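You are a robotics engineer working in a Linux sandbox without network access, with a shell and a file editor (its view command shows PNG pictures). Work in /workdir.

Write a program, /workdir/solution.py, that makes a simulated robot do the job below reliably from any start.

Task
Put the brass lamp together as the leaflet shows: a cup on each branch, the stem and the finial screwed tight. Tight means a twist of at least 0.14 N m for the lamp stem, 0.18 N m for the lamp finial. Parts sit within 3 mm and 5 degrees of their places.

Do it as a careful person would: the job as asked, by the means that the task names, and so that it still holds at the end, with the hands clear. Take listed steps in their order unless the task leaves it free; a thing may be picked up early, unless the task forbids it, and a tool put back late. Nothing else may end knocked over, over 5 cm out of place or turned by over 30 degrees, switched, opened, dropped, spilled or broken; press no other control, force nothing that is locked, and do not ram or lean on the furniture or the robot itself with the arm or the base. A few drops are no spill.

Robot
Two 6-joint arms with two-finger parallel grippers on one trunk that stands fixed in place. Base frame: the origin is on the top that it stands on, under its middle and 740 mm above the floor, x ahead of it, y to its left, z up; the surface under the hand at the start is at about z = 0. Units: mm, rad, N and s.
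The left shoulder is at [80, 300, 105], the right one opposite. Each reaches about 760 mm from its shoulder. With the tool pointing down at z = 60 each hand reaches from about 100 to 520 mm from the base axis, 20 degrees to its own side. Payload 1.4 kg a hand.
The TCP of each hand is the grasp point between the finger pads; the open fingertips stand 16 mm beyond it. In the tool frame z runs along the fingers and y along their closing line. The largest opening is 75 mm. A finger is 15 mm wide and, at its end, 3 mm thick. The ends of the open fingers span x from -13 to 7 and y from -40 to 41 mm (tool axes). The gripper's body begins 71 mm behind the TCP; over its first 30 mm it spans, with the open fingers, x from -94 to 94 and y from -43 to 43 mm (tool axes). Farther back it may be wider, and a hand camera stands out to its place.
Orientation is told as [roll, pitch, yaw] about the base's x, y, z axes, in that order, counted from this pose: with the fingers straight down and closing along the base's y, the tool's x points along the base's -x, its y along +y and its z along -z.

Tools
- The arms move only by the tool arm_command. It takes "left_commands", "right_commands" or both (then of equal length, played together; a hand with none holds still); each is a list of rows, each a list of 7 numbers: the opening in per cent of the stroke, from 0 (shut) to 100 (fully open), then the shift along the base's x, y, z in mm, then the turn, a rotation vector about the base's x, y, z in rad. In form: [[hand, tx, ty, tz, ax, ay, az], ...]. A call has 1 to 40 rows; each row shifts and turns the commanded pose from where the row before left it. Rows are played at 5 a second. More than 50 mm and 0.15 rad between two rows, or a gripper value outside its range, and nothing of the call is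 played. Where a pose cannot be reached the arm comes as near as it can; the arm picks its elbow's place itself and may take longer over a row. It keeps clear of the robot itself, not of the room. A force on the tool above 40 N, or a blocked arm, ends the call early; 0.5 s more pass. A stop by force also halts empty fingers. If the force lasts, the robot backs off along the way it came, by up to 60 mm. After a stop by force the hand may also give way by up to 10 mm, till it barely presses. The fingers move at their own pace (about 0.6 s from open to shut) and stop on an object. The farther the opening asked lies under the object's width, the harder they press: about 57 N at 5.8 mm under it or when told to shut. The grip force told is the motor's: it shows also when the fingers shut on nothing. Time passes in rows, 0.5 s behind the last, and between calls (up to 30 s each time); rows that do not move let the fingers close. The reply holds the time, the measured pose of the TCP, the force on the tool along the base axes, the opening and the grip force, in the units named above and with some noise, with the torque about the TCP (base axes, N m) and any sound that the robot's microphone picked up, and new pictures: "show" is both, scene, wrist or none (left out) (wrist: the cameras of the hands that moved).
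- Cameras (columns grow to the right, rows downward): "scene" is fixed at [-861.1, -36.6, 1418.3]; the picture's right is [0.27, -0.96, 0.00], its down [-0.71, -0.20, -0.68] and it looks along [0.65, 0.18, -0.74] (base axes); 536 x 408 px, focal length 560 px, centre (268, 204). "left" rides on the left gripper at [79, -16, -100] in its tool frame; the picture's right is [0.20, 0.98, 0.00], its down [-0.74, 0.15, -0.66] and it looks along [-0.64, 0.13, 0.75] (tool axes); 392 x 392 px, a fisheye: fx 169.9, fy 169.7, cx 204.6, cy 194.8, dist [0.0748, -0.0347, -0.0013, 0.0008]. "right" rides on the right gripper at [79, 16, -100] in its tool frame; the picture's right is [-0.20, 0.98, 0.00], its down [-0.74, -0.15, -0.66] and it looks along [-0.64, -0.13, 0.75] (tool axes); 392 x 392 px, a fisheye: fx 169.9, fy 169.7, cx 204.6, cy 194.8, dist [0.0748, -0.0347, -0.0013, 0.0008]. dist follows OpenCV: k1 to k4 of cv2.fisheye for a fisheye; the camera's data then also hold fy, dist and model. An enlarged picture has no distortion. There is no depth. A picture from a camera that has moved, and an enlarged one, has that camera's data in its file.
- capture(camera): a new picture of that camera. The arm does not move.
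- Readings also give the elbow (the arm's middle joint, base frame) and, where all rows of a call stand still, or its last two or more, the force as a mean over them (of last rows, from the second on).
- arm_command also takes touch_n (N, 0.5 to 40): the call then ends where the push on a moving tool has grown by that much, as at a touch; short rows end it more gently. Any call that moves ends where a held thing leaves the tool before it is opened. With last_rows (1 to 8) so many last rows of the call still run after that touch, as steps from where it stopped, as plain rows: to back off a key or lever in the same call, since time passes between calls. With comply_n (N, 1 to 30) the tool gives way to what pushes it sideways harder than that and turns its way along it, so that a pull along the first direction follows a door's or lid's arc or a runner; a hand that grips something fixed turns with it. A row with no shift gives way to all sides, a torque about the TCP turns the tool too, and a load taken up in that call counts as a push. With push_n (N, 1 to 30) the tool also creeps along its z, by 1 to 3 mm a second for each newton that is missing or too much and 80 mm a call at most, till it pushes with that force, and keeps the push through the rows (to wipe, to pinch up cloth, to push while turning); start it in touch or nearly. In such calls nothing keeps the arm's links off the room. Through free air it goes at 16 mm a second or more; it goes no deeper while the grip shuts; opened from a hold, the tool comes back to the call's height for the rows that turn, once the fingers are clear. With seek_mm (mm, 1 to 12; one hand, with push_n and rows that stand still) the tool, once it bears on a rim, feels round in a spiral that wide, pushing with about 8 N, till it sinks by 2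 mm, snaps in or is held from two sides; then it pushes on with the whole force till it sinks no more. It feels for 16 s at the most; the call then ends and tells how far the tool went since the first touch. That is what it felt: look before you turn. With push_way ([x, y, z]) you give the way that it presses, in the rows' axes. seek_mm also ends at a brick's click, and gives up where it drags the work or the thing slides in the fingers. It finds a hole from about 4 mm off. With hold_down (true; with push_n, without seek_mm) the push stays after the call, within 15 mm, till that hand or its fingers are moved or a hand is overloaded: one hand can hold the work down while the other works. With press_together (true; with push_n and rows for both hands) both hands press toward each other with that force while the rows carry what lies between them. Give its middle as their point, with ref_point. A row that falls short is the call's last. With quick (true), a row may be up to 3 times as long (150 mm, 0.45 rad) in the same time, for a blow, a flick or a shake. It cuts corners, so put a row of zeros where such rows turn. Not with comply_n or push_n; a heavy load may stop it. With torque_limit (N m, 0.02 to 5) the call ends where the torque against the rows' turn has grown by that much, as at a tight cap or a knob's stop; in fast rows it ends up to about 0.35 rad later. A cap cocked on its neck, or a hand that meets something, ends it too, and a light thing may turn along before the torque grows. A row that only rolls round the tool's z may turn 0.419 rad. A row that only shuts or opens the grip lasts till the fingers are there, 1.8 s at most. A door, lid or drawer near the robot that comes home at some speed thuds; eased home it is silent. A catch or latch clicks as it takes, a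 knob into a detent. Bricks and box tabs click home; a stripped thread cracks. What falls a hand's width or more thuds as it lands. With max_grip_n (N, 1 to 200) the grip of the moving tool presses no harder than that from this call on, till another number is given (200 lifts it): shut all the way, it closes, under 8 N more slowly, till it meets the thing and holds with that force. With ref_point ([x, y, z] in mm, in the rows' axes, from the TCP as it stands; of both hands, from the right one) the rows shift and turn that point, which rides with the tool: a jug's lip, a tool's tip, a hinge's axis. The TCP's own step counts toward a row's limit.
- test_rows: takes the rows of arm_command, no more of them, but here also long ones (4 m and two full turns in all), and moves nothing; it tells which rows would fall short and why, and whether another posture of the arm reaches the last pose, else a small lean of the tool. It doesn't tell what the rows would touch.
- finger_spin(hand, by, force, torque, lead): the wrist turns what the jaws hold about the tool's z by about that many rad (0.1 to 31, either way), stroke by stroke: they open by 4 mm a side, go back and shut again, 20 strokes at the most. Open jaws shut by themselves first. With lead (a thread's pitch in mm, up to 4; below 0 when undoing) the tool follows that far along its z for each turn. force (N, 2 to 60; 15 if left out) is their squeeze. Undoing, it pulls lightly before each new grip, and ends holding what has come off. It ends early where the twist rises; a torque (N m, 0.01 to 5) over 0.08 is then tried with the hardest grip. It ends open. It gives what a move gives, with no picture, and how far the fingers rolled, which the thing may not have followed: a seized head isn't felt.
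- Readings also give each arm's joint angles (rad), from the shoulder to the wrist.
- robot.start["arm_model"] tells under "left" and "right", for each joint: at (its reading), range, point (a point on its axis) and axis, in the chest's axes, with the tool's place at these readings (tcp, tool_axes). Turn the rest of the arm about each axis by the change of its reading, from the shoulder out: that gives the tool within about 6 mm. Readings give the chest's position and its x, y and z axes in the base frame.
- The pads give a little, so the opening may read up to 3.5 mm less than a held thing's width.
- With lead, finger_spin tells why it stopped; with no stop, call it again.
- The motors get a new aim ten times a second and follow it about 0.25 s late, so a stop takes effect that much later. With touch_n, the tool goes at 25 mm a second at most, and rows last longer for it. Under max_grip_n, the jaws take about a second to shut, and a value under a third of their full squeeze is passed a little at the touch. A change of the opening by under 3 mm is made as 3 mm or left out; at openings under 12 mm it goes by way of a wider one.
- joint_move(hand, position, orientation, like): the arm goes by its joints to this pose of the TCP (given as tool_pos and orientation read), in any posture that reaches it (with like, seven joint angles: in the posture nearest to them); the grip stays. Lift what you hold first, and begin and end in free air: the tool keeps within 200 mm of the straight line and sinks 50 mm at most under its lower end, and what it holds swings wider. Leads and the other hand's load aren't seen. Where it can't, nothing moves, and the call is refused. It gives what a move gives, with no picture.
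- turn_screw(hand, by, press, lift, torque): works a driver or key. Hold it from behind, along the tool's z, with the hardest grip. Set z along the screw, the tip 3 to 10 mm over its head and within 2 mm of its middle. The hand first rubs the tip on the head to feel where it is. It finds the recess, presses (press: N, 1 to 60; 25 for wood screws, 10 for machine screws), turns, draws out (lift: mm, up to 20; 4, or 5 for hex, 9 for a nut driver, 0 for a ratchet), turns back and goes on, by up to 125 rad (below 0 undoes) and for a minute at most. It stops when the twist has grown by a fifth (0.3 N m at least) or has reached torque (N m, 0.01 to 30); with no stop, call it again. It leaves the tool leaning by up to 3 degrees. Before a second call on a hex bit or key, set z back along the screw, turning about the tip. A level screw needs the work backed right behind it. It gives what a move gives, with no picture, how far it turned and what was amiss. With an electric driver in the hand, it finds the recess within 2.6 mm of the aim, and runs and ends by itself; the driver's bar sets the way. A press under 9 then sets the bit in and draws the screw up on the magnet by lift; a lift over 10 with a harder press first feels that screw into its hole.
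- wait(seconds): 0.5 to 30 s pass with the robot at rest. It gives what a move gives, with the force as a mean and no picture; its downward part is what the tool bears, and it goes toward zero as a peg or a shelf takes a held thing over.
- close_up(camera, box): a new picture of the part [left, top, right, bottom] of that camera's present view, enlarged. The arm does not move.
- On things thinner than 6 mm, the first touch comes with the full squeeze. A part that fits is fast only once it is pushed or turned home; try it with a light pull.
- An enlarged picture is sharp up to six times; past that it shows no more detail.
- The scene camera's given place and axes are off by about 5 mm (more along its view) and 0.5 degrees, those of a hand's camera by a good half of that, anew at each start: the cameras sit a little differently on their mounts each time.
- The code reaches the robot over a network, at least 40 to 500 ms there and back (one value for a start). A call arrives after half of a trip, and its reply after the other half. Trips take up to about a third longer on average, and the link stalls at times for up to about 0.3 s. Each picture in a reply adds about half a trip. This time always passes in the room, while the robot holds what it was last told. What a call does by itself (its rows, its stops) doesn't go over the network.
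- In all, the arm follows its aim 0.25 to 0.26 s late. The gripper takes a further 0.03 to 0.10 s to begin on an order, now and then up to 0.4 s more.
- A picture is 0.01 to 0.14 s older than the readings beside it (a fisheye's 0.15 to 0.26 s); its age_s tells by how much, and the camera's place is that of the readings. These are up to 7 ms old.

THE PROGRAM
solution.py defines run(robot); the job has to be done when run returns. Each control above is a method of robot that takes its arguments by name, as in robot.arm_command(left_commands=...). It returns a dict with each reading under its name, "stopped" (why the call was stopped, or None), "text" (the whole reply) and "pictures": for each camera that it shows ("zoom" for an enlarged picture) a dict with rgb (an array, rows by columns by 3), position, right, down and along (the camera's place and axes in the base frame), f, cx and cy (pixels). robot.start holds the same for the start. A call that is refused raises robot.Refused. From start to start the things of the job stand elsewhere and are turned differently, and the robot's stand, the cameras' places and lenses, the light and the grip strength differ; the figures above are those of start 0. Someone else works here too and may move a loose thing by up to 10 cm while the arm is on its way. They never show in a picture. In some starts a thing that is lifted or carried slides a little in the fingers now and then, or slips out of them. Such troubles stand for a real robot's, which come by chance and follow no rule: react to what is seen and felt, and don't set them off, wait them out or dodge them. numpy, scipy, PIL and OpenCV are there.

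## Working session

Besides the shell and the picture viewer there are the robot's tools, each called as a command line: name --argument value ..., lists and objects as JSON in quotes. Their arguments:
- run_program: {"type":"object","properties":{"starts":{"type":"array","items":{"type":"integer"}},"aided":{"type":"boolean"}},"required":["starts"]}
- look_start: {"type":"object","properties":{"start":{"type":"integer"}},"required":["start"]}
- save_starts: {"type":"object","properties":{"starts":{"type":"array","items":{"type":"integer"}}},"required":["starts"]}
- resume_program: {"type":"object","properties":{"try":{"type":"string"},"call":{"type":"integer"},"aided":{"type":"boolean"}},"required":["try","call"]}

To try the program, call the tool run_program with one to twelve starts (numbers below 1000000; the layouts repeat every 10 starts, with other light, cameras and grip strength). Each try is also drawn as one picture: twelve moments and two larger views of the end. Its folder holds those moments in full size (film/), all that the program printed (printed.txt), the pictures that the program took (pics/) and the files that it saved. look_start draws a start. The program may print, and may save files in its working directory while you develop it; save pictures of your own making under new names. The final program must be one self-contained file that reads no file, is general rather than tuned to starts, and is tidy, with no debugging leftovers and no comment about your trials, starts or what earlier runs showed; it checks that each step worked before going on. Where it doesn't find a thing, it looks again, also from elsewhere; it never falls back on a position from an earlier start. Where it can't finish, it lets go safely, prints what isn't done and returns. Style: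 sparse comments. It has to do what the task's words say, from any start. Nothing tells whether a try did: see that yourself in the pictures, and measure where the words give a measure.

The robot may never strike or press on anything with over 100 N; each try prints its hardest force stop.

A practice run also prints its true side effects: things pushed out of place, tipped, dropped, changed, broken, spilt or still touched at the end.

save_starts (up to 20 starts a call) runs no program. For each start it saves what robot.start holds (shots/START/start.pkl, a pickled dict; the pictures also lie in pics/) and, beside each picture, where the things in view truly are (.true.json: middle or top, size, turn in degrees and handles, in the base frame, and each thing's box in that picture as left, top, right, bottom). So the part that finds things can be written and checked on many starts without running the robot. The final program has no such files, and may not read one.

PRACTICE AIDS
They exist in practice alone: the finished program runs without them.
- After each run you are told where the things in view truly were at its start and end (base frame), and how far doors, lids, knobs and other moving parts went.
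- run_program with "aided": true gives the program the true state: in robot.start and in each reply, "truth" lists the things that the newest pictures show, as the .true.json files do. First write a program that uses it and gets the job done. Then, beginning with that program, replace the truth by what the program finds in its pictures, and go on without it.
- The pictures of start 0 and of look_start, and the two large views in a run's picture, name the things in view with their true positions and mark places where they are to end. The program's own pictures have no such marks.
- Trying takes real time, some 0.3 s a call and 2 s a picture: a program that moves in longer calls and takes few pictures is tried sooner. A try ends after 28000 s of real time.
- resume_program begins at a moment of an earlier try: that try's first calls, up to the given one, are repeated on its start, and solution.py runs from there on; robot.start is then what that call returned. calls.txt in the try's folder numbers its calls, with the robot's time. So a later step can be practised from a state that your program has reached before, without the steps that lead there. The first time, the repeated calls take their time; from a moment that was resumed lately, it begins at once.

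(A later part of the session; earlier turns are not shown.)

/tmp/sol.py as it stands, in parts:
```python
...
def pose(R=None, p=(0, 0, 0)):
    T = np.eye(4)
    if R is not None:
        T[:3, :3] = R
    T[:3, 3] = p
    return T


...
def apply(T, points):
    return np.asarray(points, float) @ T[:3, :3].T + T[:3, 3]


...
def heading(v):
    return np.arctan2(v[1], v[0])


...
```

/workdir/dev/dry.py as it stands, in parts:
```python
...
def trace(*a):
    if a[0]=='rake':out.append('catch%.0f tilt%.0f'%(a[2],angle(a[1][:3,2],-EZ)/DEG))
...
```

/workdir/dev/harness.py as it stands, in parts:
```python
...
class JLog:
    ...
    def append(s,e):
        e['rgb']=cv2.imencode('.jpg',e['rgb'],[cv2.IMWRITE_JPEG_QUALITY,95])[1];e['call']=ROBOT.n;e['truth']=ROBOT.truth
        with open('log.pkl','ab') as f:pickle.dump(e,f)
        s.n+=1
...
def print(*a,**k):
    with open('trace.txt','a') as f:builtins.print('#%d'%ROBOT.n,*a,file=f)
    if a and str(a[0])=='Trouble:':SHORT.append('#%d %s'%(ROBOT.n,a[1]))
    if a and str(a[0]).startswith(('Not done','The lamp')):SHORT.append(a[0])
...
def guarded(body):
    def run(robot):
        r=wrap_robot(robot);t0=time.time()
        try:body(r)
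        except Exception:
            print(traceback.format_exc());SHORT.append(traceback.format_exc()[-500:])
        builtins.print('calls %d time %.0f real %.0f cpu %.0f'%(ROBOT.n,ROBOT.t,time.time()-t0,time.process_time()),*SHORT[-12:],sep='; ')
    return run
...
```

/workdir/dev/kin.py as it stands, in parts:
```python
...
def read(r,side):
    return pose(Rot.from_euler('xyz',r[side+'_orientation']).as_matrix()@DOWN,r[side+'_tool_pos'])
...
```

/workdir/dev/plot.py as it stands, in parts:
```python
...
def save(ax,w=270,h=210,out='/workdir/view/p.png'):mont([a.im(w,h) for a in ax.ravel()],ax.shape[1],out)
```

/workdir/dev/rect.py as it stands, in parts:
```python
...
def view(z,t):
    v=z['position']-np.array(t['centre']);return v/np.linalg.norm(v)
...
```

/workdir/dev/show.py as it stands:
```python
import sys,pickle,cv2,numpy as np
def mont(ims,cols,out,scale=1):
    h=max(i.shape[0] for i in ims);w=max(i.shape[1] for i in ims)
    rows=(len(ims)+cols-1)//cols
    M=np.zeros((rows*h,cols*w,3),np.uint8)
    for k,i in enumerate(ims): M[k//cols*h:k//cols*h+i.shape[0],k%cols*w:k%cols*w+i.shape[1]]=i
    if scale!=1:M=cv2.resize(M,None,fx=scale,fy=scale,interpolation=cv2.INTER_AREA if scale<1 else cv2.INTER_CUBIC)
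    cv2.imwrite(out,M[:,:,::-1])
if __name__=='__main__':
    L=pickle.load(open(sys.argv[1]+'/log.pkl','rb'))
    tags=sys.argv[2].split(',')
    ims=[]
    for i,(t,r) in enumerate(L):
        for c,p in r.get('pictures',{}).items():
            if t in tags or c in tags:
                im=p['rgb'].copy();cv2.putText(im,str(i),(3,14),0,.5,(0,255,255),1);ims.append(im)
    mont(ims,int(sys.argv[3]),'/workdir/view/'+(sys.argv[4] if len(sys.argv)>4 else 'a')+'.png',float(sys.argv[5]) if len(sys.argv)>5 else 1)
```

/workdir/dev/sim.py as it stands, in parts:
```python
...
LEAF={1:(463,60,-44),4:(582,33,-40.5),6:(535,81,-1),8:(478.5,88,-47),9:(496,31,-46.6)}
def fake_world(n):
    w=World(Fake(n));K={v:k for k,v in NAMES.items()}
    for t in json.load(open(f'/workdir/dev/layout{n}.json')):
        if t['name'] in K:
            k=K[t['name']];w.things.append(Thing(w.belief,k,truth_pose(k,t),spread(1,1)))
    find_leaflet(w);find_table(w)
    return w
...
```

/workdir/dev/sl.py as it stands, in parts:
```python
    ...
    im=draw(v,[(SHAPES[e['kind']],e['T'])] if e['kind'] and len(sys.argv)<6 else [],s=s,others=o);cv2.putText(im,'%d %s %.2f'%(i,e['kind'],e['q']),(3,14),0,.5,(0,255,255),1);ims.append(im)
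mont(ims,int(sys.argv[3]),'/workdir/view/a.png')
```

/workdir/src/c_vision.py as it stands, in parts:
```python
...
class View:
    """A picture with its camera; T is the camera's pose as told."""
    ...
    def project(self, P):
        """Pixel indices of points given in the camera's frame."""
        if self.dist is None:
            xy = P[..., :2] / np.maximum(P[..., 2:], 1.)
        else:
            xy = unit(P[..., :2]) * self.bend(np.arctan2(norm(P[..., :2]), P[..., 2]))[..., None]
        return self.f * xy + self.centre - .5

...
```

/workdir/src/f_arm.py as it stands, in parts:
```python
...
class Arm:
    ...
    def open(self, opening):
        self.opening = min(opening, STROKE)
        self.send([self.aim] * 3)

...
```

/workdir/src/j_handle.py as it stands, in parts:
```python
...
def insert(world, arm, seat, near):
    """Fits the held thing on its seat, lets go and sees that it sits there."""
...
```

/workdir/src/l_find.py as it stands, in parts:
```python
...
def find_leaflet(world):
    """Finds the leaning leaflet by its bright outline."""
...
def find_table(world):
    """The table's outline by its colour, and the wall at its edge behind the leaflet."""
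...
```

```bash
cd /workdir; cat dev/sim.py | head -60; python -c "
import json
for t in json.load(open('dev/layout1.json')): print(t)
"; ls runs/016_start41 runs/016_start41/pics | head -30; grep -h leaflet runs/0*_start*1/trace.txt runs/0*_start*1/printed.txt | head
```

```text
from lib import *
import json
class Fake:
    def __init__(s,n):s.start=pickle.load(open(f'/workdir/shots/{n}/start.pkl','rb'))
LEAF={1:(463,60,-44),4:(582,33,-40.5),6:(535,81,-1),8:(478.5,88,-47),9:(496,31,-46.6)}
def fake_world(n):
    w=World(Fake(n));K={v:k for k,v in NAMES.items()}
    for t in json.load(open(f'/workdir/dev/layout{n}.json')):
        if t['name'] in K:
            k=K[t['name']];w.things.append(Thing(w.belief,k,truth_pose(k,t),spread(1,1)))
    find_leaflet(w);find_table(w)
    return w
if __name__=='__main__':
    for k,v in RESTS.items():print(k,[(round(angle(T[:3,2],EZ)/DEG,1),T[:3,3].round(1)) for T in v],k in GRASPS and len(GRASPS[k].G))
    for n in range(10):
        w=fake_world(n);out=[];t0=time.time()
        for t in w.things:
            if t.kind=='foot':continue
            sc=[]
            for a in w.arms.values():
                S=Stop(Space(w,a,[t,w.other(a)]),GRASPS[t.kind],t.T,25,True);m=S.grasps.merit;top=-99
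                for g in np.argsort(-m-S.hope.max(1)):
                    if m[g]+S.hope[g].max()+7<top:break
                    v,s=S.best(g)
                    if s is not None:top=max(top,v+m[g])
                sc.append(top)
            if max(sc)<8 or sc[0]<0:out.append('%s(%d,%d|%d yaw%d) %.0f/%.0f'%(t.kind,*t.middle[:2],norm(t.middle[:2]-[60,300]),wrap(heading(t.T[:3,0 if t.kind=='branch' else 2])-heading(t.middle[:2]-[60,300]))/DEG,*sc))
        print(n,len(w.things),'%.1fs'%(time.time()-t0),*out)
{'name': 'lamp foot', 'centre': [394.0, 198.0, 60.0], 'size': [132.0, 132.0, 119.0], 'yaw': 35.0, 'tilt': 0, 'foot_top_z': [0.0, 119.0]}
{'name': 'lamp branch', 'centre': [422.0, 603.0, 21.0], 'size': [94.0, 22.0, 52.0], 'yaw': 58.0, 'tilt': 8, 'foot_top_z': [-11.0, 53.0]}
{'name': 'oil cup', 'centre': [-80.0, 120.0, 16.0], 'size': [45.0, 45.0, 32.0], 'yaw': -152.0, 'tilt': 0, 'foot_top_z': [0.0, 32.0]}
{'name': 'lamp branch', 'centre': [532.0, 228.0, 21.0], 'size': [94.0, 22.0, 52.0], 'yaw': 132.0, 'tilt': 8, 'foot_top_z': [-11.0, 53.0]}
{'name': 'oil cup', 'centre': [207.0, 312.0, 16.0], 'size': [45.0, 45.0, 32.0], 'yaw': 102.0, 'tilt': 0, 'foot_top_z': [0.0, 32.0]}
{'name': 'lamp branch', 'centre': [293.0, 430.0, 21.0], 'size': [94.0, 22.0, 52.0], 'yaw': -180.0, 'tilt': 8, 'foot_top_z': [-11.0, 53.0]}
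{'name': 'oil cup', 'centre': [84.0, -128.0, 16.0], 'size': [45.0, 45.0, 32.0], 'yaw': 40.0, 'tilt': 0, 'foot_top_z': [0.0, 32.0]}
{'name': 'lamp branch', 'centre': [497.0, 686.0, 21.0], 'size': [94.0, 22.0, 52.0], 'yaw': -22.0, 'tilt': 8, 'foot_top_z': [-11.0, 53.0]}
{'name': 'oil cup', 'centre': [223.0, 172.0, 16.0], 'size': [45.0, 45.0, 32.0], 'yaw': 141.0, 'tilt': 0, 'foot_top_z': [0.0, 32.0]}
{'name': 'lamp branch', 'centre': [690.0, 283.0, 21.0], 'size': [94.0, 22.0, 52.0], 'yaw': -50.0, 'tilt': 8, 'foot_top_z': [-11.0, 53.0]}
{'name': 'drip dish', 'centre': [146.0, 224.0, 5.0], 'size': [59.0, 59.0, 10.0], 'yaw': -121.0, 'tilt': 0, 'foot_top_z': [0.0, 10.0]}
{'name': 'ball spacer', 'centre': [351.0, 328.0, 11.0], 'size': [36.0, 34.0, 22.0], 'yaw': -4.0, 'tilt': 0, 'foot_top_z': [0.0, 22.0]}
{'name': 'oil bowl', 'centre': [255.0, -11.0, 11.0], 'size': [96.0, 96.0, 22.0], 'yaw': -112.0, 'tilt': 0, 'foot_top_z': [0.0, 22.0]}
{'name': 'lamp stem', 'centre': [431.0, 76.0, 14.0], 'size': [32.0, 32.0, 139.0], 'yaw': 42.0, 'tilt': 92, 'foot_top_z': [-4.0, 32.0]}
{'name': 'lamp finial', 'centre': [674.0, 535.0, 13.0], 'size': [26.0, 26.0, 58.0], 'yaw': -148.0, 'tilt': 92, 'foot_top_z': [-1.0, 26.0]}
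{'name': 'furniture polish can', 'centre': [205.0, -403.0, 98.0], 'size': [57.0, 57.0, 195.0], 'yaw': -135.0, 'tilt': 0, 'foot_top_z': [0.0, 195.0]}
{'name': 'oil cup', 'centre': [76.0, 159.0, 16.0], 'size': [45.0, 45.0, 32.0], 'yaw': 65.0, 'tilt': 0, 'foot_top_z': [0.0, 32.0]}
runs/016_start41:
calls.txt
film
film.png
log.pkl
pics
printed.txt
solution.py
trace.txt

runs/016_start41/pics:
000_left.json
000_left.png
000_right.json
000_right.png
000_scene.json
000_scene.png
003_scene.json
003_scene.png
005_zoom.json
005_zoom.png
006_zoom.json
006_zoom.png
007_zoom.json
007_zoom.png
008_zoom.json
008_zoom.png
009_zoom.json
009_zoom.png
010_zoom.json
#3 leaflet [472.5  60.5 -44.2] 0.3739897121701921
```

```bash
cd /workdir/dev; export OMP_NUM_THREADS=1; cat > /tmp/l1.py <<'EOF'
exec(open("lib.py").read());exec(open("sim.py").read().split("if __name__")[0].replace("from lib import *",""))
import json
from PIL import Image
def loadpic(p):
    d=json.load(open(p+'.json'));d['rgb']=np.array(Image.open(p+'.png').convert('RGB'));return d
ims=[]
for src in ('shots1','r41'):
    w=fake_world(1)
    if src=='r41':
        print(json.load(open('/workdir/runs/016_start41/pics/003_scene.json')))
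        w.view=View(loadpic('/workdir/runs/016_start41/pics/003_scene'));w.leaflet=None
        for a in w.arms.values():a.q=np.r_[a.q[0],FOLDED[0]]
        find_leaflet(w)
    print(w.leaflet.T[:3,3],heading(w.leaflet.T[:3,0])/DEG)
    im=cv2.resize(w.view.rgb,None,fx=4,fy=4,interpolation=cv2.INTER_CUBIC)
    c=np.array([-210*EY,210*EY,210*EY+LEAN,-210*EY+LEAN])
    u=(w.view.project(apply(inv(w.camera.T)@w.leaflet.T,c))+.5)*4
    cv2.polylines(im,[u.astype(np.int32)],True,(0,0,255),1)
    lo=u.min(0).astype(int)-80;hi=u.max(0).astype(int)+80
    ims.append(cv2.resize(im[max(lo[1],0):hi[1],lo[0]:hi[0]],(700,700)))
Image.fromarray(np.hstack(ims)).save('/workdir/view/a.png')
EOF
python /tmp/l1.py
```

```text
leaflet [456.5  93.5 -44.4] 0.35005670785903936
[456.5  93.5   0. ] -44.400000000000006
leaflet [456.5  93.5 -44.4] 0.35005670785903936
{'position': [-522.4, 138.3, 664.6], 'right': [0.0608, -0.9982, 0.0], 'down': [-0.5952, -0.0362, -0.8028], 'along': [0.8013, 0.0488, -0.5963], 'f': 436.2, 'cx': 268.0, 'cy': 204.0, 'age_s': 0.077}
leaflet [ 676.  -390.5    2. ] 0.1847186940056937
[ 676.  -390.5    0. ] 2.0
```

View /workdir/view/a.png

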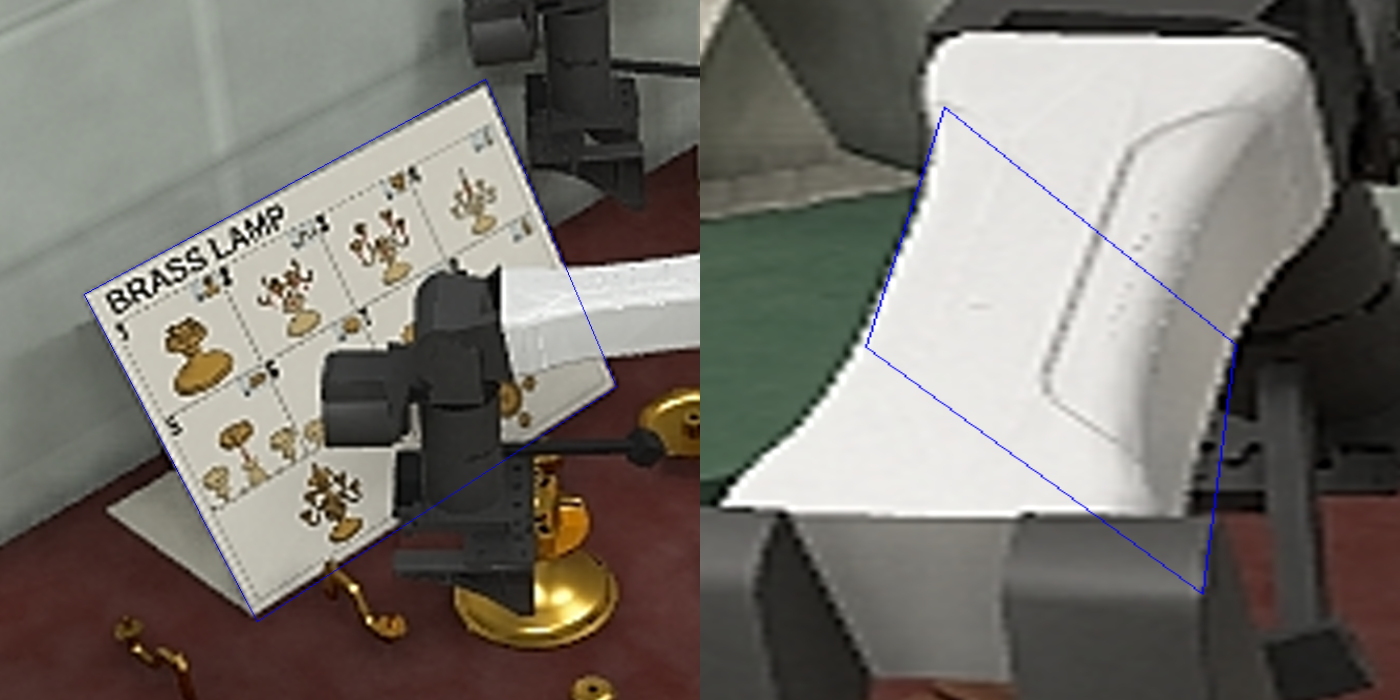

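```bash
cd /workdir/dev; export OMP_NUM_THREADS=1; python - <<'EOF'
s=open('sim.py').read()
s=s.replace("    find_leaflet(w);find_table(w)\n","    find_leaflet(w)\n    if n in LEAF:x,y,a=LEAF[n];w.leaflet.local=pose(rz(a*DEG),(x,y,0))\n    find_table(w)\n")
open('sim.py','w').write(s)
EOF
timeout 500 python dry.py 1 > /tmp/d1.txt 2>&1; cat /tmp/d1.txt | tail -5; ls ../runs/022_start45/*.pkl ../runs/022_start43/*.pkl | tr '\n' ' '; tail -30 ../runs/022_start45/trace.txt | cut -c1-220
```

```text
1 [] 20s |1s bra:29 bra:28 bra:28 bra[22]:20 bra[22]:20 cup:28 cup:28 cup:27 cup:27 cup:26 ste(431,76>294,519,91,z0):25 ste:25 l arc130 w29 dis(146,224>280,580,0,z0):18 dis:22 spa(351,328>300,580,0,z0):18 spa:23 bow:24 fin(674,535>274,565,92,z0)[58]:12 fin:26 l arc100 w26
../runs/022_start43/ck106.pkl ../runs/022_start43/ck111.pkl ../runs/022_start43/ck145.pkl ../runs/022_start43/ck166.pkl ../runs/022_start43/ck198.pkl ../runs/022_start43/ck212.pkl ../runs/022_start43/ck241.pkl ../runs/022_start43/ck244.pkl ../runs/022_start43/ck260.pkl ../runs/022_start43/ck263.pkl ../runs/022_start43/ck268.pkl ../runs/022_start43/ck279.pkl ../runs/022_start43/ck291.pkl ../runs/022_start43/ck311.pkl ../runs/022_start43/ck324.pkl ../runs/022_start43/ck328.pkl ../runs/022_start43/ck342.pkl ../runs/022_start43/ck346.pkl ../runs/022_start43/ck360.pkl ../runs/022_start43/ck365.pkl ../runs/022_start43/ck379.pkl ../runs/022_start43/ck383.pkl ../runs/022_start43/ck396.pkl ../runs/022_start43/ck57.pkl ../runs/022_start43/ck58.pkl ../runs/022_start43/ck91.pkl ../runs/022_start43/log.pkl ../runs/022_start45/ck100.pkl ../runs/022_start45/ck1013.pkl ../runs/022_start45/ck1078.pkl ../runs/022_start45/ck1088.pkl ../runs/022_start45/ck1171.pkl ../runs/022_start45/ck1239.pkl ../runs/022_start45/ck1305.pkl ../runs/022_start45/ck1330.pkl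 ../runs/022_start45/ck134.pkl ../runs/022_start45/ck1419.pkl ../runs/022_start45/ck1421.pkl ../runs/022_start45/ck1423.pkl ../runs/022_start45/ck1425.pkl ../runs/022_start45/ck1427.pkl ../runs/022_start45/ck166.pkl ../runs/022_start45/ck201.pkl ../runs/022_start45/ck225.pkl ../runs/022_start45/ck247.pkl ../runs/022_start45/ck253.pkl ../runs/022_start45/ck259.pkl ../runs/022_start45/ck264.pkl ../runs/022_start45/ck270.pkl ../runs/022_start45/ck280.pkl ../runs/022_start45/ck288.pkl ../runs/022_start45/ck298.pkl ../runs/022_start45/ck329.pkl ../runs/022_start45/ck361.pkl ../runs/022_start45/ck397.pkl ../runs/022_start45/ck429.pkl ../runs/022_start45/ck462.pkl ../runs/022_start45/ck466.pkl ../runs/022_start45/ck499.pkl ../runs/022_start45/ck531.pkl ../runs/022_start45/ck55.pkl ../runs/022_start45/ck61.pkl ../runs/022_start45/ck616.pkl ../runs/022_start45/ck62.pkl ../runs/022_start45/ck650.pkl ../runs/022_start45/ck67.pkl ../runs/022_start45/ck703.pkl ../runs/022_start45/ck737.pkl ../runs/022_start45/ck742.pkl ../runs/022_start45/ck748.pkl ../runs/022_start45/ck751.pkl ../runs/022_start45/ck757.pkl ../runs/022_start45/ck760.pkl ../runs/022_start45/ck766.pkl ../runs/022_start45/ck769.pkl ../runs/022_start45/ck792.pkl ../runs/022_start45/ck873.pkl ../runs/022_start45/ck943.pkl ../runs/022_start45/log.pkl #1400  [728] scene sees stem q0.00 n0 s0.0 BAD [0. 0. 0.] [0. 0. 0.]
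#1401  [729] left sees finial q0.67 n139 s0.6  [-0.2 -0.   0.1] [ 0.  -0.1  0. ]
#1401  [730] left sees stem q0.00 n0 s0.0 BAD [0. 0. 0.] [0. 0. 0.]
#1405 lined up [ 0.38 11.59  0.  ]
#1406 lowered 5 0 [1.17 6.69 0.01] [-0.26 -0.38  8.15] [0.22 0.25 0.01]
#1407 lowered 5 1.2 [0.91 6.39 0.02] [-1.59  0.39  9.31] [ 0.1   0.19 -0.01]
#1408 lowered 5 2.2 [0.8  6.3  0.01] [-1.59  0.51  9.75] [ 0.02  0.25 -0.03]
#1410 lowered 5 3.2 [0.63 5.79 0.02] [-2.29  1.37 12.67] [ 0.08  0.26 -0.09]
#1411 lowered 3.4 0 [0.76 6.12 0.02] [-5.95  2.34  5.14] [-0.11 -0.23 -0.08]
#1412 lowered 3.4 1.2 [0.56 5.92 0.02] [-3.2   0.67  9.58] [ 0.04  0.04 -0.01]
#1413 lowered 3.4 2.2 [0.36 5.83 0.02] [-3.26  1.08 10.74] [-0.04  0.11 -0.07]
#1415 lowered 3.4 3.2 [0.78 5.23 0.02] [-3.24 -0.05 12.27] [0.21 0.24 0.05]
#1417  [731] left sees finial q0.64 n140 s3.1  [-0.5 -0.1  0.9] [-0.1 -2.1  0. ]
#1417 Trouble: the finial does not go home
#1419 --- checkpoint 1419 t=2429 cpu=272
#1419 truth: foot [ 5. -5. -0.] t0.84 cup [-5. -2.  1.] t0.96p branch [13. -2.  0.] t0.98 cup [18. -1. -0.] t1.07 branch [ 6.  2. -0.] t1.01 cup [ 13. -15.  -1.] t1.08 branch [  1. -12.   0.] t0.67p cup [6. 7. 0.] t1.04 
#1419 Trouble: no place for the finial
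#1421 --- checkpoint 1421 t=2432 cpu=273
#1421 truth: foot [ 5. -5. -0.] t0.84 cup [-5. -2.  1.] t0.96p branch [13. -2.  0.] t0.98 cup [18. -1. -0.] t1.07 branch [ 6.  2. -0.] t1.01 cup [ 13. -15.  -1.] t1.08 branch [  1. -12.   0.] t0.67p cup [6. 7. 0.] t1.04 
#1421 Trouble: no place for the finial
#1423 --- checkpoint 1423 t=2434 cpu=273
#1423 truth: foot [ 5. -5. -0.] t0.84 cup [-5. -2.  1.] t0.96p branch [13. -2.  0.] t0.98 cup [18. -1. -0.] t1.07 branch [ 6.  2. -0.] t1.01 cup [ 13. -15.  -1.] t1.08 branch [  1. -12.   0.] t0.67p cup [6. 7. 0.] t1.04 
#1423 Trouble: no place for the finial
#1425 --- checkpoint 1425 t=2437 cpu=273
#1425 truth: foot [ 5. -5. -0.] t0.84 cup [-5. -2.  1.] t0.96p branch [13. -2.  0.] t0.98 cup [18. -1. -0.] t1.07 branch [ 6.  2. -0.] t1.01 cup [ 13. -15.  -1.] t1.08 branch [  1. -12.   0.] t0.67p cup [6. 7. 0.] t1.04 
#1425 Trouble: no place for the finial
#1427 --- checkpoint 1427 t=2440 cpu=273
#1427 truth: foot [ 5. -5. -0.] t0.84 cup [-5. -2.  1.] t0.96p branch [13. -2.  0.] t0.98 cup [18. -1. -0.] t1.07 branch [ 6.  2. -0.] t1.01 cup [ 13. -15.  -1.] t1.08 branch [  1. -12.   0.] t0.67p cup [6. 7. 0.] t1.04 
#1427 Trouble: no place for the finial
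#1436 Not done: 1 x finial not fitted.
```

```bash
cd /workdir; cat > solution.py <<'EOF'
import sys;sys.path.insert(0,'/workdir/dev')
import harness as H
from harness import *
run=guarded(H.full)
EOF
cp solution.py dev/sol_full.py; free -m
```

```text
               total        used        free      shared  buff/cache   available
Mem:            3984         342        3533          13         338        3642
Swap:              0           0           0
```

run_program --starts '[40,41,42,43,45,46]' --aided true

```text
start 40: the program ran to its end; ended at 636 s after 566 calls; force stops 0; side effects: none; picture: runs/028_start40/film.png
truly, at the start (base frame, mm): lamp foot middle [308.0, 136.0, 60.0], turned -49.0 degrees; lamp branch middle [548.0, 587.0, 21.0], turned 178.0 degrees; oil cup middle [133.0, 213.0, 16.0], turned 168.0 degrees; lamp branch middle [466.0, 520.0, 21.0], turned 7.0 degrees; oil cup middle [82.0, 129.0, 16.0], turned 149.0 degrees; lamp branch middle [743.0, 301.0, 21.0], turned -32.0 degrees; oil cup middle [1.0, 158.0, 16.0], turned 125.0 degrees; lamp branch middle [493.0, 162.0, 21.0], turned 145.0 degrees; oil cup middle [268.0, 323.0, 16.0], turned 103.0 degrees; lamp branch middle [406.0, 261.0, 21.0], turned -14.0 degrees; oil cup middle [216.0, 4.0, 16.0], turned 156.0 degrees; drip dish middle [253.0, -74.0, 5.0], turned -59.0 degrees; ball spacer middle [619.0, 288.0, 11.0], turned -93.0 degrees; oil bowl middle [100.0, -123.0, 11.0], turned 107.0 degrees; lamp stem middle [326.0, -46.0, 15.0], turned -147.0 degrees; lamp finial middle [668.0, 524.0, 13.0], turned -32.0 degrees
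truly, at the end (base frame, mm): lamp foot middle [308.0, 136.0, 60.0], turned -49.0 degrees; lamp branch middle [301.0, 206.0, 112.0], turned 95.0 degrees; oil cup middle [133.0, 213.0, 16.0], turned 168.0 degrees; lamp branch middle [271.0, 76.0, 112.0], turned -121.0 degrees; oil cup middle [299.0, 243.0, 138.0], turned -163.0 degrees; lamp branch middle [354.0, 83.0, 112.0], turned -49.0 degrees; oil cup middle [204.0, 162.0, 138.0], turned 123.0 degrees; lamp branch middle [239.0, 152.0, 112.0], turned 167.0 degrees; oil cup middle [407.0, 178.0, 138.0], turned 60.0 degrees; lamp branch middle [373.0, 163.0, 112.0], turned 23.0 degrees; oil cup middle [378.0, 55.0, 138.0], turned 93.0 degrees; drip dish middle [253.0, -74.0, 5.0], turned -59.0 degrees; ball spacer middle [619.0, 288.0, 11.0], turned -93.0 degrees; oil bowl middle [100.0, -123.0, 11.0], turned 107.0 degrees; lamp stem middle [326.0, -46.0, 15.0], turned -147.0 degrees; lamp finial middle [668.0, 524.0, 13.0], turned -32.0 degrees
calls 566 time 636 real 509 cpu 104; #472 left hand out of reach, approached as far as the arm can; #511 no free path; #514 no free path; #522 no free path; #529 right hand out of reach, approached as far as the arm can; #534 no free path; #538 right hand out of reach, approached as far as the arm can; #543 no free path; #549 right hand out of reach, approached as far as the arm can; #556 no free path; #561 no free path; Not done: 1 x cup not fitted, 1 x stem not fitted, 1 x dish not fitted, 1 x spacer not fitted, 1 x bowl not fitted, 1 x finial not fitted.

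start 41: the program ran to its end; ended at 1534 s after 1239 calls; force stops 1, the hardest at 40 N; side effects: none; picture: runs/028_start41/film.png
truly, at the start (base frame, mm): lamp foot middle [394.0, 198.0, 60.0], turned 35.0 degrees; lamp branch middle [422.0, 603.0, 21.0], turned 58.0 degrees; oil cup middle [-80.0, 120.0, 16.0], turned -152.0 degrees; lamp branch middle [532.0, 228.0, 21.0], turned 132.0 degrees; oil cup middle [207.0, 312.0, 16.0], turned 102.0 degrees; lamp branch middle [293.0, 430.0, 21.0], turned -180.0 degrees; oil cup middle [84.0, -128.0, 16.0], turned 40.0 degrees; lamp branch middle [497.0, 686.0, 21.0], turned -22.0 degrees; oil cup middle [223.0, 172.0, 16.0], turned 141.0 degrees; lamp branch middle [690.0, 283.0, 21.0], turned -50.0 degrees; oil cup middle [76.0, 159.0, 16.0], turned 65.0 degrees; drip dish middle [146.0, 224.0, 5.0], turned -121.0 degrees; ball spacer middle [351.0, 328.0, 11.0], turned -4.0 degrees; oil bowl middle [255.0, -11.0, 11.0], turned -112.0 degrees; lamp stem middle [431.0, 76.0, 14.0], turned 42.0 degrees; lamp finial middle [674.0, 535.0, 13.0], turned -148.0 degrees
truly, at the end (base frame, mm): lamp foot middle [395.0, 197.0, 60.0], turned 35.0 degrees; lamp branch middle [453.0, 237.0, 112.0], turned 35.0 degrees; oil cup middle [288.0, 200.0, 138.0], turned -45.0 degrees; lamp branch middle [325.0, 199.0, 112.0], turned 179.0 degrees; oil cup middle [364.0, 300.0, 138.0], turned 57.0 degrees; lamp branch middle [374.0, 264.0, 112.0], turned 107.0 degrees; oil cup middle [481.0, 133.0, 138.0], turned 108.0 degrees; lamp branch middle [372.0, 131.0, 112.0], turned -109.0 degrees; oil cup middle [484.0, 259.0, 138.0], turned 118.0 degrees; lamp branch middle [451.0, 155.0, 112.0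], turned -37.0 degrees; oil cup middle [360.0, 95.0, 138.0], turned 73.0 degrees; drip dish middle [394.0, 197.0, 189.0], turned -106.0 degrees; ball spacer middle [396.0, 197.0, 205.0], turned -3.0 degrees; oil bowl middle [396.0, 197.0, 227.0], turned -33.0 degrees; lamp stem middle [395.0, 197.0, 179.0], turned 143.0 degrees; lamp finial middle [395.0, 197.0, 267.0], turned 26.0 degrees
calls 1239 time 1534 real 1229 cpu 112; #661 left hand out of reach, approached as far as the arm can; #811 the spacer does not go home; #842 the spacer does not sit right; #971 the finial is not where it was; #987 stopped in row 4 (left hand): the force on the tool passed its limit at 40 N (the readings are from after the stop); the commanded pose is now the measured one; The lamp is assembled.

start 42: the program ran to its end; ended at 2120 s after 1475 calls; force stops 0; side effects: none; picture: runs/028_start42/film.png
truly, at the start (base frame, mm): lamp foot middle [389.0, 156.0, 60.0], turned -137.0 degrees; lamp branch middle [796.0, 356.0, 21.0], turned 41.0 degrees; oil cup middle [230.0, 98.0, 16.0], turned 23.0 degrees; lamp branch middle [333.0, 360.0, 21.0], turned 20.0 degrees; oil cup middle [179.0, 227.0, 16.0], turned -7.0 degrees; lamp branch middle [576.0, 158.0, 21.0], turned 150.0 degrees; oil cup middle [181.0, -152.0, 16.0], turned -161.0 degrees; lamp branch middle [663.0, 507.0, 21.0], turned -67.0 degrees; oil cup middle [432.0, 15.0, 16.0], turned 38.0 degrees; lamp branch middle [446.0, 287.0, 21.0], turned 113.0 degrees; oil cup middle [286.0, 257.0, 16.0], turned 97.0 degrees; drip dish middle [295.0, -29.0, 5.0], turned 180.0 degrees; ball spacer middle [406.0, 488.0, 11.0], turned -175.0 degrees; oil bowl middle [266.0, -239.0, 11.0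], turned 81.0 degrees; lamp stem middle [690.0, 349.0, 14.0], turned -113.0 degrees; lamp finial middle [806.0, 266.0, 13.0], turned -18.0 degrees
truly, at the end (base frame, mm): lamp foot middle [390.0, 156.0, 60.0], turned -138.0 degrees; lamp branch middle [460.0, 165.0, 112.0], turned 6.0 degrees; oil cup middle [497.0, 169.0, 138.0], turned 33.0 degrees; lamp branch middle [338.0, 109.0, 112.0], turned -138.0 degrees; oil cup middle [411.0, 262.0, 138.0], turned 104.0 degrees; lamp branch middle [329.0, 191.0, 112.0], turned 150.0 degrees; oil cup middle [310.0, 84.0, 138.0], turned 164.0 degrees; lamp branch middle [419.0, 92.0, 112.0], turned -66.0 degrees; oil cup middle [297.0, 209.0, 138.0], turned 32.0 degrees; lamp branch middle [403.0, 225.0, 112.0], turned 78.0 degrees; oil cup middle [434.0, 58.0, 138.0], turned 127.0 degrees; drip dish middle [390.0, 156.0, 189.0], turned -154.0 degrees; ball spacer middle [391.0, 156.0, 205.0], turned 138.0 degrees; oil bowl middle [390.0, 157.0, 227.0], turned 159.0 degrees; lamp stem middle [390.0, 156.0, 179.0], turned 151.0 degrees; lamp finial middle [390.0, 156.0, 267.0], turned 128.0 degrees
calls 1475 time 2119 real 1645 cpu 108; #798 the spacer does not sit right; #806 the spacer has moved; #814 the spacer has moved; #873 the spacer does not sit right; #979 the spacer has moved; #1040 the spacer does not sit right; #1112 the spacer does not sit right; #1179 stopped in row 5 (left hand): the held thing left the tool; the commanded pose is now the measured one; The lamp is assembled.

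start 43: the program ran to its end; ended at 1754 s after 1413 calls; force stops 0; side effects: utility polish aerosol tipped; utility polish aerosol was pushed out of place; utility polish aerosol/cap was dropped, not set down; picture: runs/028_start43/film.png
truly, at the start (base frame, mm): lamp foot middle [437.0, 208.0, 60.0], turned 131.0 degrees; lamp branch middle [435.0, 518.0, 21.0], turned -107.0 degrees; oil cup middle [127.0, 80.0, 16.0], turned -47.0 degrees; lamp branch middle [772.0, 394.0, 21.0], turned 146.0 degrees; oil cup middle [429.0, 6.0, 16.0], turned 128.0 degrees; lamp branch middle [740.0, 250.0, 21.0], turned 91.0 degrees; oil cup middle [30.0, 126.0, 16.0], turned 13.0 degrees; lamp branch middle [332.0, 267.0, 21.0], turned -144.0 degrees; oil cup middle [183.0, 136.0, 16.0], turned 63.0 degrees; lamp branch middle [595.0, 280.0, 9.0], turned -167.0 degrees; oil cup middle [239.0, 94.0, 16.0], turned -44.0 degrees; drip dish middle [127.0, -117.0, 5.0], turned -103.0 degrees; ball spacer middle [386.0, 370.0, 11.0], turned -149.0 degrees; oil bowl middle [258.0, -171.0, 11.0], turned 148.0 degrees; lamp stem middle [337.0, 135.0, 14.0], turned -45.0 degrees; lamp finial middle [586.0, 121.0, 13.0], turned -58.0 degrees
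truly, at the end (base frame, mm): lamp foot middle [438.0, 208.0, 60.0], turned 131.0 degrees; lamp branch middle [373.0, 180.0, 112.0], turned -157.0 degrees; oil cup middle [339.0, 166.0, 138.0], turned -8.0 degrees; lamp branch middle [392.0, 261.0, 112.0], turned 131.0 degrees; oil cup middle [448.0, 102.0, 138.0], turned 134.0 degrees; lamp branch middle [474.0, 269.0, 112.0], turned 59.0 degrees; oil cup middle [492.0, 301.0, 138.0], turned 77.0 degrees; lamp branch middle [444.0, 138.0, 112.0], turned -85.0 degrees; oil cup middle [368.0, 289.0, 138.0], turned 94.0 degrees; lamp branch middle [506.0, 193.0, 112.0], turned -13.0 degrees; oil cup middle [543.0, 185.0, 138.0], turned -2.0 degrees; drip dish middle [438.0, 208.0, 189.0], turned -27.0 degrees; ball spacer middle [438.0, 208.0, 205.0], turned 129.0 degrees; oil bowl middle [438.0, 208.0, 227.0], turned -116.0 degrees; lamp stem middle [438.0, 208.0, 179.0], turned 152.0 degrees; lamp finial middle [438.0, 208.0, 267.0], turned 86.0 degrees
calls 1413 time 1754 real 1360 cpu 99; #247 the branch has moved; #285 the branch cannot be set down as it is held; #313 the branch cannot be set down as it is held; #341 the branch cannot be set down as it is held; #370 the branch cannot be set down as it is held; #398 the branch cannot be set down as it is held; #865 the spacer is not where it was; #942 the spacer is not where it was; #1007 the spacer does not go home; #1061 the spacer does not sit right; #1069 the spacer has moved; The lamp is assembled.

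start 45: the program ran to its end; ended at 2428 s after 1741 calls; force stops 0; side effects: none; picture: runs/028_start45/film.png
truly, at the start (base frame, mm): lamp foot middle [382.0, 190.0, 60.0], turned -138.0 degrees; lamp branch middle [703.0, 477.0, 21.0], turned -128.0 degrees; oil cup middle [486.0, 56.0, 16.0], turned -71.0 degrees; lamp branch middle [320.0, 344.0, 21.0], turned -33.0 degrees; oil cup middle [295.0, 3.0, 16.0], turned 52.0 degrees; lamp branch middle [494.0, 243.0, 21.0], turned -40.0 degrees; oil cup middle [110.0, 133.0, 16.0], turned 123.0 degrees; lamp branch middle [530.0, 455.0, 34.0], turned -109.0 degrees; oil cup middle [249.0, 269.0, 16.0], turned 35.0 degrees; lamp branch middle [620.0, 373.0, 21.0], turned -134.0 degrees; oil cup middle [122.0, -66.0, 16.0], turned 128.0 degrees; drip dish middle [250.0, 142.0, 5.0], turned -140.0 degrees; ball spacer middle [557.0, 130.0, 11.0], turned -76.0 degrees; oil bowl middle [177.0, 35.0, 11.0], turned 36.0 degrees; lamp stem middle [419.0, 493.0, 14.0], turned 5.0 degrees; lamp finial middle [800.0, 355.0, 13.0], turned -137.0 degrees
truly, at the end (base frame, mm): lamp foot middle [382.0, 190.0, 60.0], turned -138.0 degrees; lamp branch middle [320.0, 225.0, 112.0], turned 150.0 degrees; oil cup middle [404.0, 295.0, 138.0], turned -66.0 degrees; lamp branch middle [396.0, 259.0, 112.0], turned 78.0 degrees; oil cup middle [304.0, 116.0, 138.0], turned 68.0 degrees; lamp branch middle [452.0, 198.0, 112.0], turned 6.0 degrees; oil cup middle [288.0, 242.0, 138.0], turned 156.0 degrees; lamp branch middle [411.0, 126.0, 112.0], turned -66.0 degrees; oil cup middle [427.0, 93.0, 138.0], turned 41.0 degrees; lamp branch middle [330.0, 142.0, 112.0], turned -138.0 degrees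; oil cup middle [489.0, 203.0, 138.0], turned -159.0 degrees; drip dish middle [382.0, 190.0, 189.0], turned -120.0 degrees; ball spacer middle [382.0, 190.0, 205.0], turned -101.0 degrees; oil bowl middle [383.0, 190.0, 227.0], turned 83.0 degrees; lamp stem middle [382.0, 190.0, 179.0], turned 169.0 degrees; lamp finial middle [382.0, 190.0, 267.0], turned -113.0 degrees
calls 1741 time 2428 real 2039 cpu 122; #918 the spacer is not where it was; #928 the spacer has moved; #935 the spacer is not where it was; #1037 the spacer does not sit right; #1051 the spacer has moved; #1058 the spacer has moved; #1064 the spacer has moved; #1133 the spacer does not sit right; #1202 the spacer does not sit right; #1243 the spacer has moved; #1323 the spacer does not sit right; The lamp is assembled.

start 46: the program ran to its end; ended at 1380 s after 1066 calls; force stops 0; side effects: none; picture: runs/028_start46/film.png
truly, at the start (base frame, mm): lamp foot middle [330.0, 50.0, 60.0], turned -90.0 degrees; lamp branch middle [240.0, 342.0, 29.0], turned 172.0 degrees; oil cup middle [144.0, -121.0, 16.0], turned -124.0 degrees; lamp branch middle [137.0, 202.0, 21.0], turned -143.0 degrees; oil cup middle [169.0, 40.0, 16.0], turned 6.0 degrees; lamp branch middle [447.0, 286.0, 21.0], turned 63.0 degrees; oil cup middle [428.0, -344.0, 16.0], turned 90.0 degrees; lamp branch middle [231.0, 150.0, 21.0], turned 90.0 degrees; oil cup middle [369.0, -140.0, 16.0], turned -160.0 degrees; lamp branch middle [484.0, 5.0, 21.0], turned 133.0 degrees; oil cup middle [306.0, -223.0, 16.0], turned -156.0 degrees; drip dish middle [463.0, 93.0, 5.0], turned -134.0 degrees; ball spacer middle [473.0, 411.0, 11.0], turned 76.0 degrees; oil bowl middle [537.0, -231.0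, 11.0], turned -99.0 degrees; lamp stem middle [304.0, 486.0, 14.0], turned 135.0 degrees; lamp finial middle [455.0, 179.0, 13.0], turned 93.0 degrees
truly, at the end (base frame, mm): lamp foot middle [330.0, 50.0, 60.0], turned -90.0 degrees; lamp branch middle [289.0, 107.0, 112.0], turned 126.0 degrees; oil cup middle [268.0, 137.0, 138.0], turned -80.0 degrees; lamp branch middle [330.0, -21.0, 112.0], turned -90.0 degrees; oil cup middle [331.0, -58.0, 138.0], turned -25.0 degrees; lamp branch middle [397.0, 28.0, 112.0], turned -18.0 degrees; oil cup middle [227.0, 17.0, 138.0], turned 153.0 degrees; lamp branch middle [372.0, 106.0, 112.0], turned 54.0 degrees; oil cup middle [394.0, 136.0, 138.0], turned -140.0 degrees; lamp branch middle [263.0, 28.0, 112.0], turned -162.0 degrees; oil cup middle [433.0, 17.0, 138.0], turned -127.0 degrees; drip dish middle [331.0, 50.0, 189.0], turned -95.0 degrees; ball spacer middle [330.0, 50.0, 205.0], turned 0.0 degrees; oil bowl middle [330.0, 50.0, 227.0], turned -61.0 degrees; lamp stem middle [330.0, 50.0, 179.0], turned 141.0 degrees; lamp finial middle [330.0, 50.0, 267.0], turned 42.0 degrees
calls 1066 time 1380 real 1065 cpu 92; #145 the branch has moved; #768 the spacer does not go home; The lamp is assembled.
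```

```bash
cd /workdir/runs; cp -r ../src ../dev/src_bak3; cat > /workdir/dev/tr.sh <<'EOF'
#!/bin/bash
# tr.sh run from to [all]
awk -v a=$2 -v b=$3 '{n=substr($1,2)+0; if(substr($1,1,1)=="#"){k=(n>=a&&n<=b)} if(k)print}' /workdir/runs/$1/trace.txt | grep -v truth: | if [ -z "$4" ]; then grep -v " sees .*[^D] \["; else cat; fi | cut -c1-200
EOF
chmod +x /workdir/dev/tr.sh; /workdir/dev/tr.sh 028_start42 760 815 all
```

```text
#761 lined up [ 1.2  55.61  0.  ]
#762 lowered 49.1 0 [ 3.17 52.84  0.03] [-0.19  0.32  3.96] [0.09 0.12 0.  ]
#763 lowered 49.1 1.2 [ 5.65 52.89  0.03] [ 0.52 -0.5   3.14] [0.08 0.09 0.03]
#765  [357] scene sees spacer q0.58 n55 s1.8  [4.9 3.  4.1] [-3.1 -5.5  0.1]
#766  [358] left sees spacer q0.29 n70 s1.3 BAD [-1.4  0.1 -0.6] [ 0.8  1.  -0.1]
#767  [359] left sees stem q0.66 n193 s0.9  [0.4 0.9 0.7] [-0.1 -0.1  0.2]
#768  [360] scene sees stem q0.62 n186 s0.7  [0.6 2.3 2.9] [ 0.1 -0.   0. ]
#771  [361] scene sees spacer q0.63 n53 s2.8  [-0.6  9.4  8.5] [-1.3 -0.7  0.2]
#771  [362] scene sees stem q0.64 n57 s0.5  [0.6 2.8 3.3] [-0. -0. -0.]
#772  [363] left sees spacer q0.33 n71 s1.8 BAD [-0.1  1.4  1. ] [ 0.3 -0.6  1. ]
#772  [364] left sees stem q0.55 n44 s0.7  [-0.2 -0.1  0. ] [ 0.1 -0.  -0.1]
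#773  [365] scene sees spacer q0.63 n52 s1.1  [0.6 1.8 1.9] [-2.4 -5.1 -0.1]
#774  [366] left sees spacer q0.28 n77 s1.3 BAD [-0.3  1.4  1.6] [-0.2  0.1  1.5]
#776  [367] scene sees spacer q0.66 n52 s0.8  [ 0.2 -1.7 -2.1] [ 0.9  0.3 -0. ]
#776  [368] scene sees stem q0.66 n57 s0.5  [0.5 2.7 3.2] [0. 0. 0.]
#777  [369] left sees spacer q0.28 n78 s1.3 BAD [-0.3  1.5  1.6] [ 0.  -0.   1.6]
#777  [370] left sees stem q0.45 n37 s0.2  [-0.1  0.   0.1] [-0. -0.  0.]
#778  [371] scene sees spacer q0.66 n54 s0.3  [-0.4  0.7  0.4] [1.  1.1 0.1]
#779  [372] left sees spacer q0.30 n76 s1.1 BAD [-0.3  1.5  1.3] [1.1 0.5 1.5]
#781 lined up [ 0.42 54.89  0.01]
#782 lowered 49.1 0 [ 1.62 48.67  0.  ] [ 0.92 -0.88  1.05] [0.05 0.01 0.03]
#783 lowered 45.1 0 [ 1.56 44.2   0.  ] [ 0.72 -0.93  0.22] [0.06 0.03 0.01]
#784 lowered 40.1 0 [ 1.51 40.92  0.01] [ 0.72 -1.1   2.47] [ 0.04 -0.02  0.  ]
#785 lowered 29.1 0 [ 2.02 37.47  0.03] [-6.55  1.56 11.26] [ 0.01  0.08 -0.03]
#786 lowered 29.1 1.2 [ 1.66 34.12  0.03] [-4.72  1.53  9.41] [-0.02  0.09 -0.03]
#787 lowered 29.1 2.2 [ 1.62 30.77  0.02] [-2.37 -0.08  6.38] [-0.02  0.06  0.05]
#788 lowered 29.1 3.2 [ 0.77 26.47  0.  ] [ 1.85 -1.34  1.77] [0.   0.04 0.06]
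#789 lowered 16.1 0 [ 0.93 17.67  0.01] [-0.27  0.22  3.72] [-0.03  0.03  0.05]
#790 lowered 16.1 1.2 [ 1.02 15.6   0.01] [-2.52  1.65 -2.72] [-0.09 -0.09  0.  ]
#791 lowered 3.1000000000000014 0 [0.61 4.13 0.01] [-0.66  0.48  2.47] [-0.05  0.05  0.  ]
#792 lowered 0 0 [1.05 1.62 0.01] [-1.25  0.35  3.12] [-0.06  0.    0.05]
#793 lowered 0 1.2 [ 0.93 -0.75  0.01] [ 1.05 -0.59  2.2 ] [-0.04  0.04  0.04]
#796  [373] left sees spacer q0.28 n73 s0.8 BAD [-0.3  0.1  0.2] [-0.4 -0.6  0. ]
#797  [374] left sees spacer q0.46 n74 s1.0  [-3.5 -0.3  1.1] [ 0.5 -1.8 -0. ]
#797 placed spacer True [3.07 1.15 0.03]
#798  [375] scene sees spacer q0.43 n73 s3.6  [3.7 9.  5.9] [ 0.6 -0.5 -0. ]
#798  [376] scene sees spacer q0.42 n74 s3.5 BAD [3.6 9.4 6.5] [ 0.6 -0.2 -0. ]
#798 Trouble: the spacer does not sit right
#800 --- checkpoint 800 t=1102 cpu=66
#800 scores [[22.0]]
#800 carry left spacer [384. 161. 207.] to [388. 160. 195.] True 21.8 35.6
#803  [377] left sees spacer q0.34 n38 s1.5 BAD [-0.  -0.4 -2.6] [-0.1  0.1  0. ]
#804  [378] left sees spacer q0.60 n36 s1.4  [-2.4 -1.  -3.2] [ 1.3 -6.5 -0. ]
#806  [379] left sees spacer q0.63 n26 s2.2  [-0.1  1.1 -2.7] [ 0.1  0.8 -0.1]
#806 Trouble: the spacer has moved
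#808 --- checkpoint 808 t=1112 cpu=67
#808 scores [[18.0]]
#808 carry right spacer [382. 162. 201.] to [388. 160. 195.] True 18.0 35.6
#813  [380] right sees spacer q0.06 n38 s2.0 BAD [ 1.2 -0.   3.2] [ 0.2 -0.7 -0. ]
#814  [381] right sees spacer q0.60 n36 s2.1  [ 6.3 -1.5  2.7] [ 3.8  7.1 -0.4]
#814 Trouble: the spacer has moved
```

```bash
cd /workdir/dev; export OMP_NUM_THREADS=1; cat sl.py | head -40; python sl.py ../runs/028_start42 357,358,363,365,373,374,375,378,381 3 1.2
```

```text
from lib import *
import sys
from show import mont
L=loadlog(sys.argv[1]);ims=[]
idx=[]
for a in sys.argv[2].split(','):
    if ':' in a:b,c=a.split(':');idx+=range(len(L))[int(b or 0):int(c or len(L))]
    else:idx.append(int(a))
s=float(sys.argv[4]) if len(sys.argv)>4 else 1
for i in idx:
    e=L[i];v,o=logview(e)
    im=draw(v,[(SHAPES[e['kind']],e['T'])] if e['kind'] and len(sys.argv)<6 else [],s=s,others=o);cv2.putText(im,'%d %s %.2f'%(i,e['kind'],e['q']),(3,14),0,.5,(0,255,255),1);ims.append(im)
mont(ims,int(sys.argv[3]),'/workdir/view/a.png')
```

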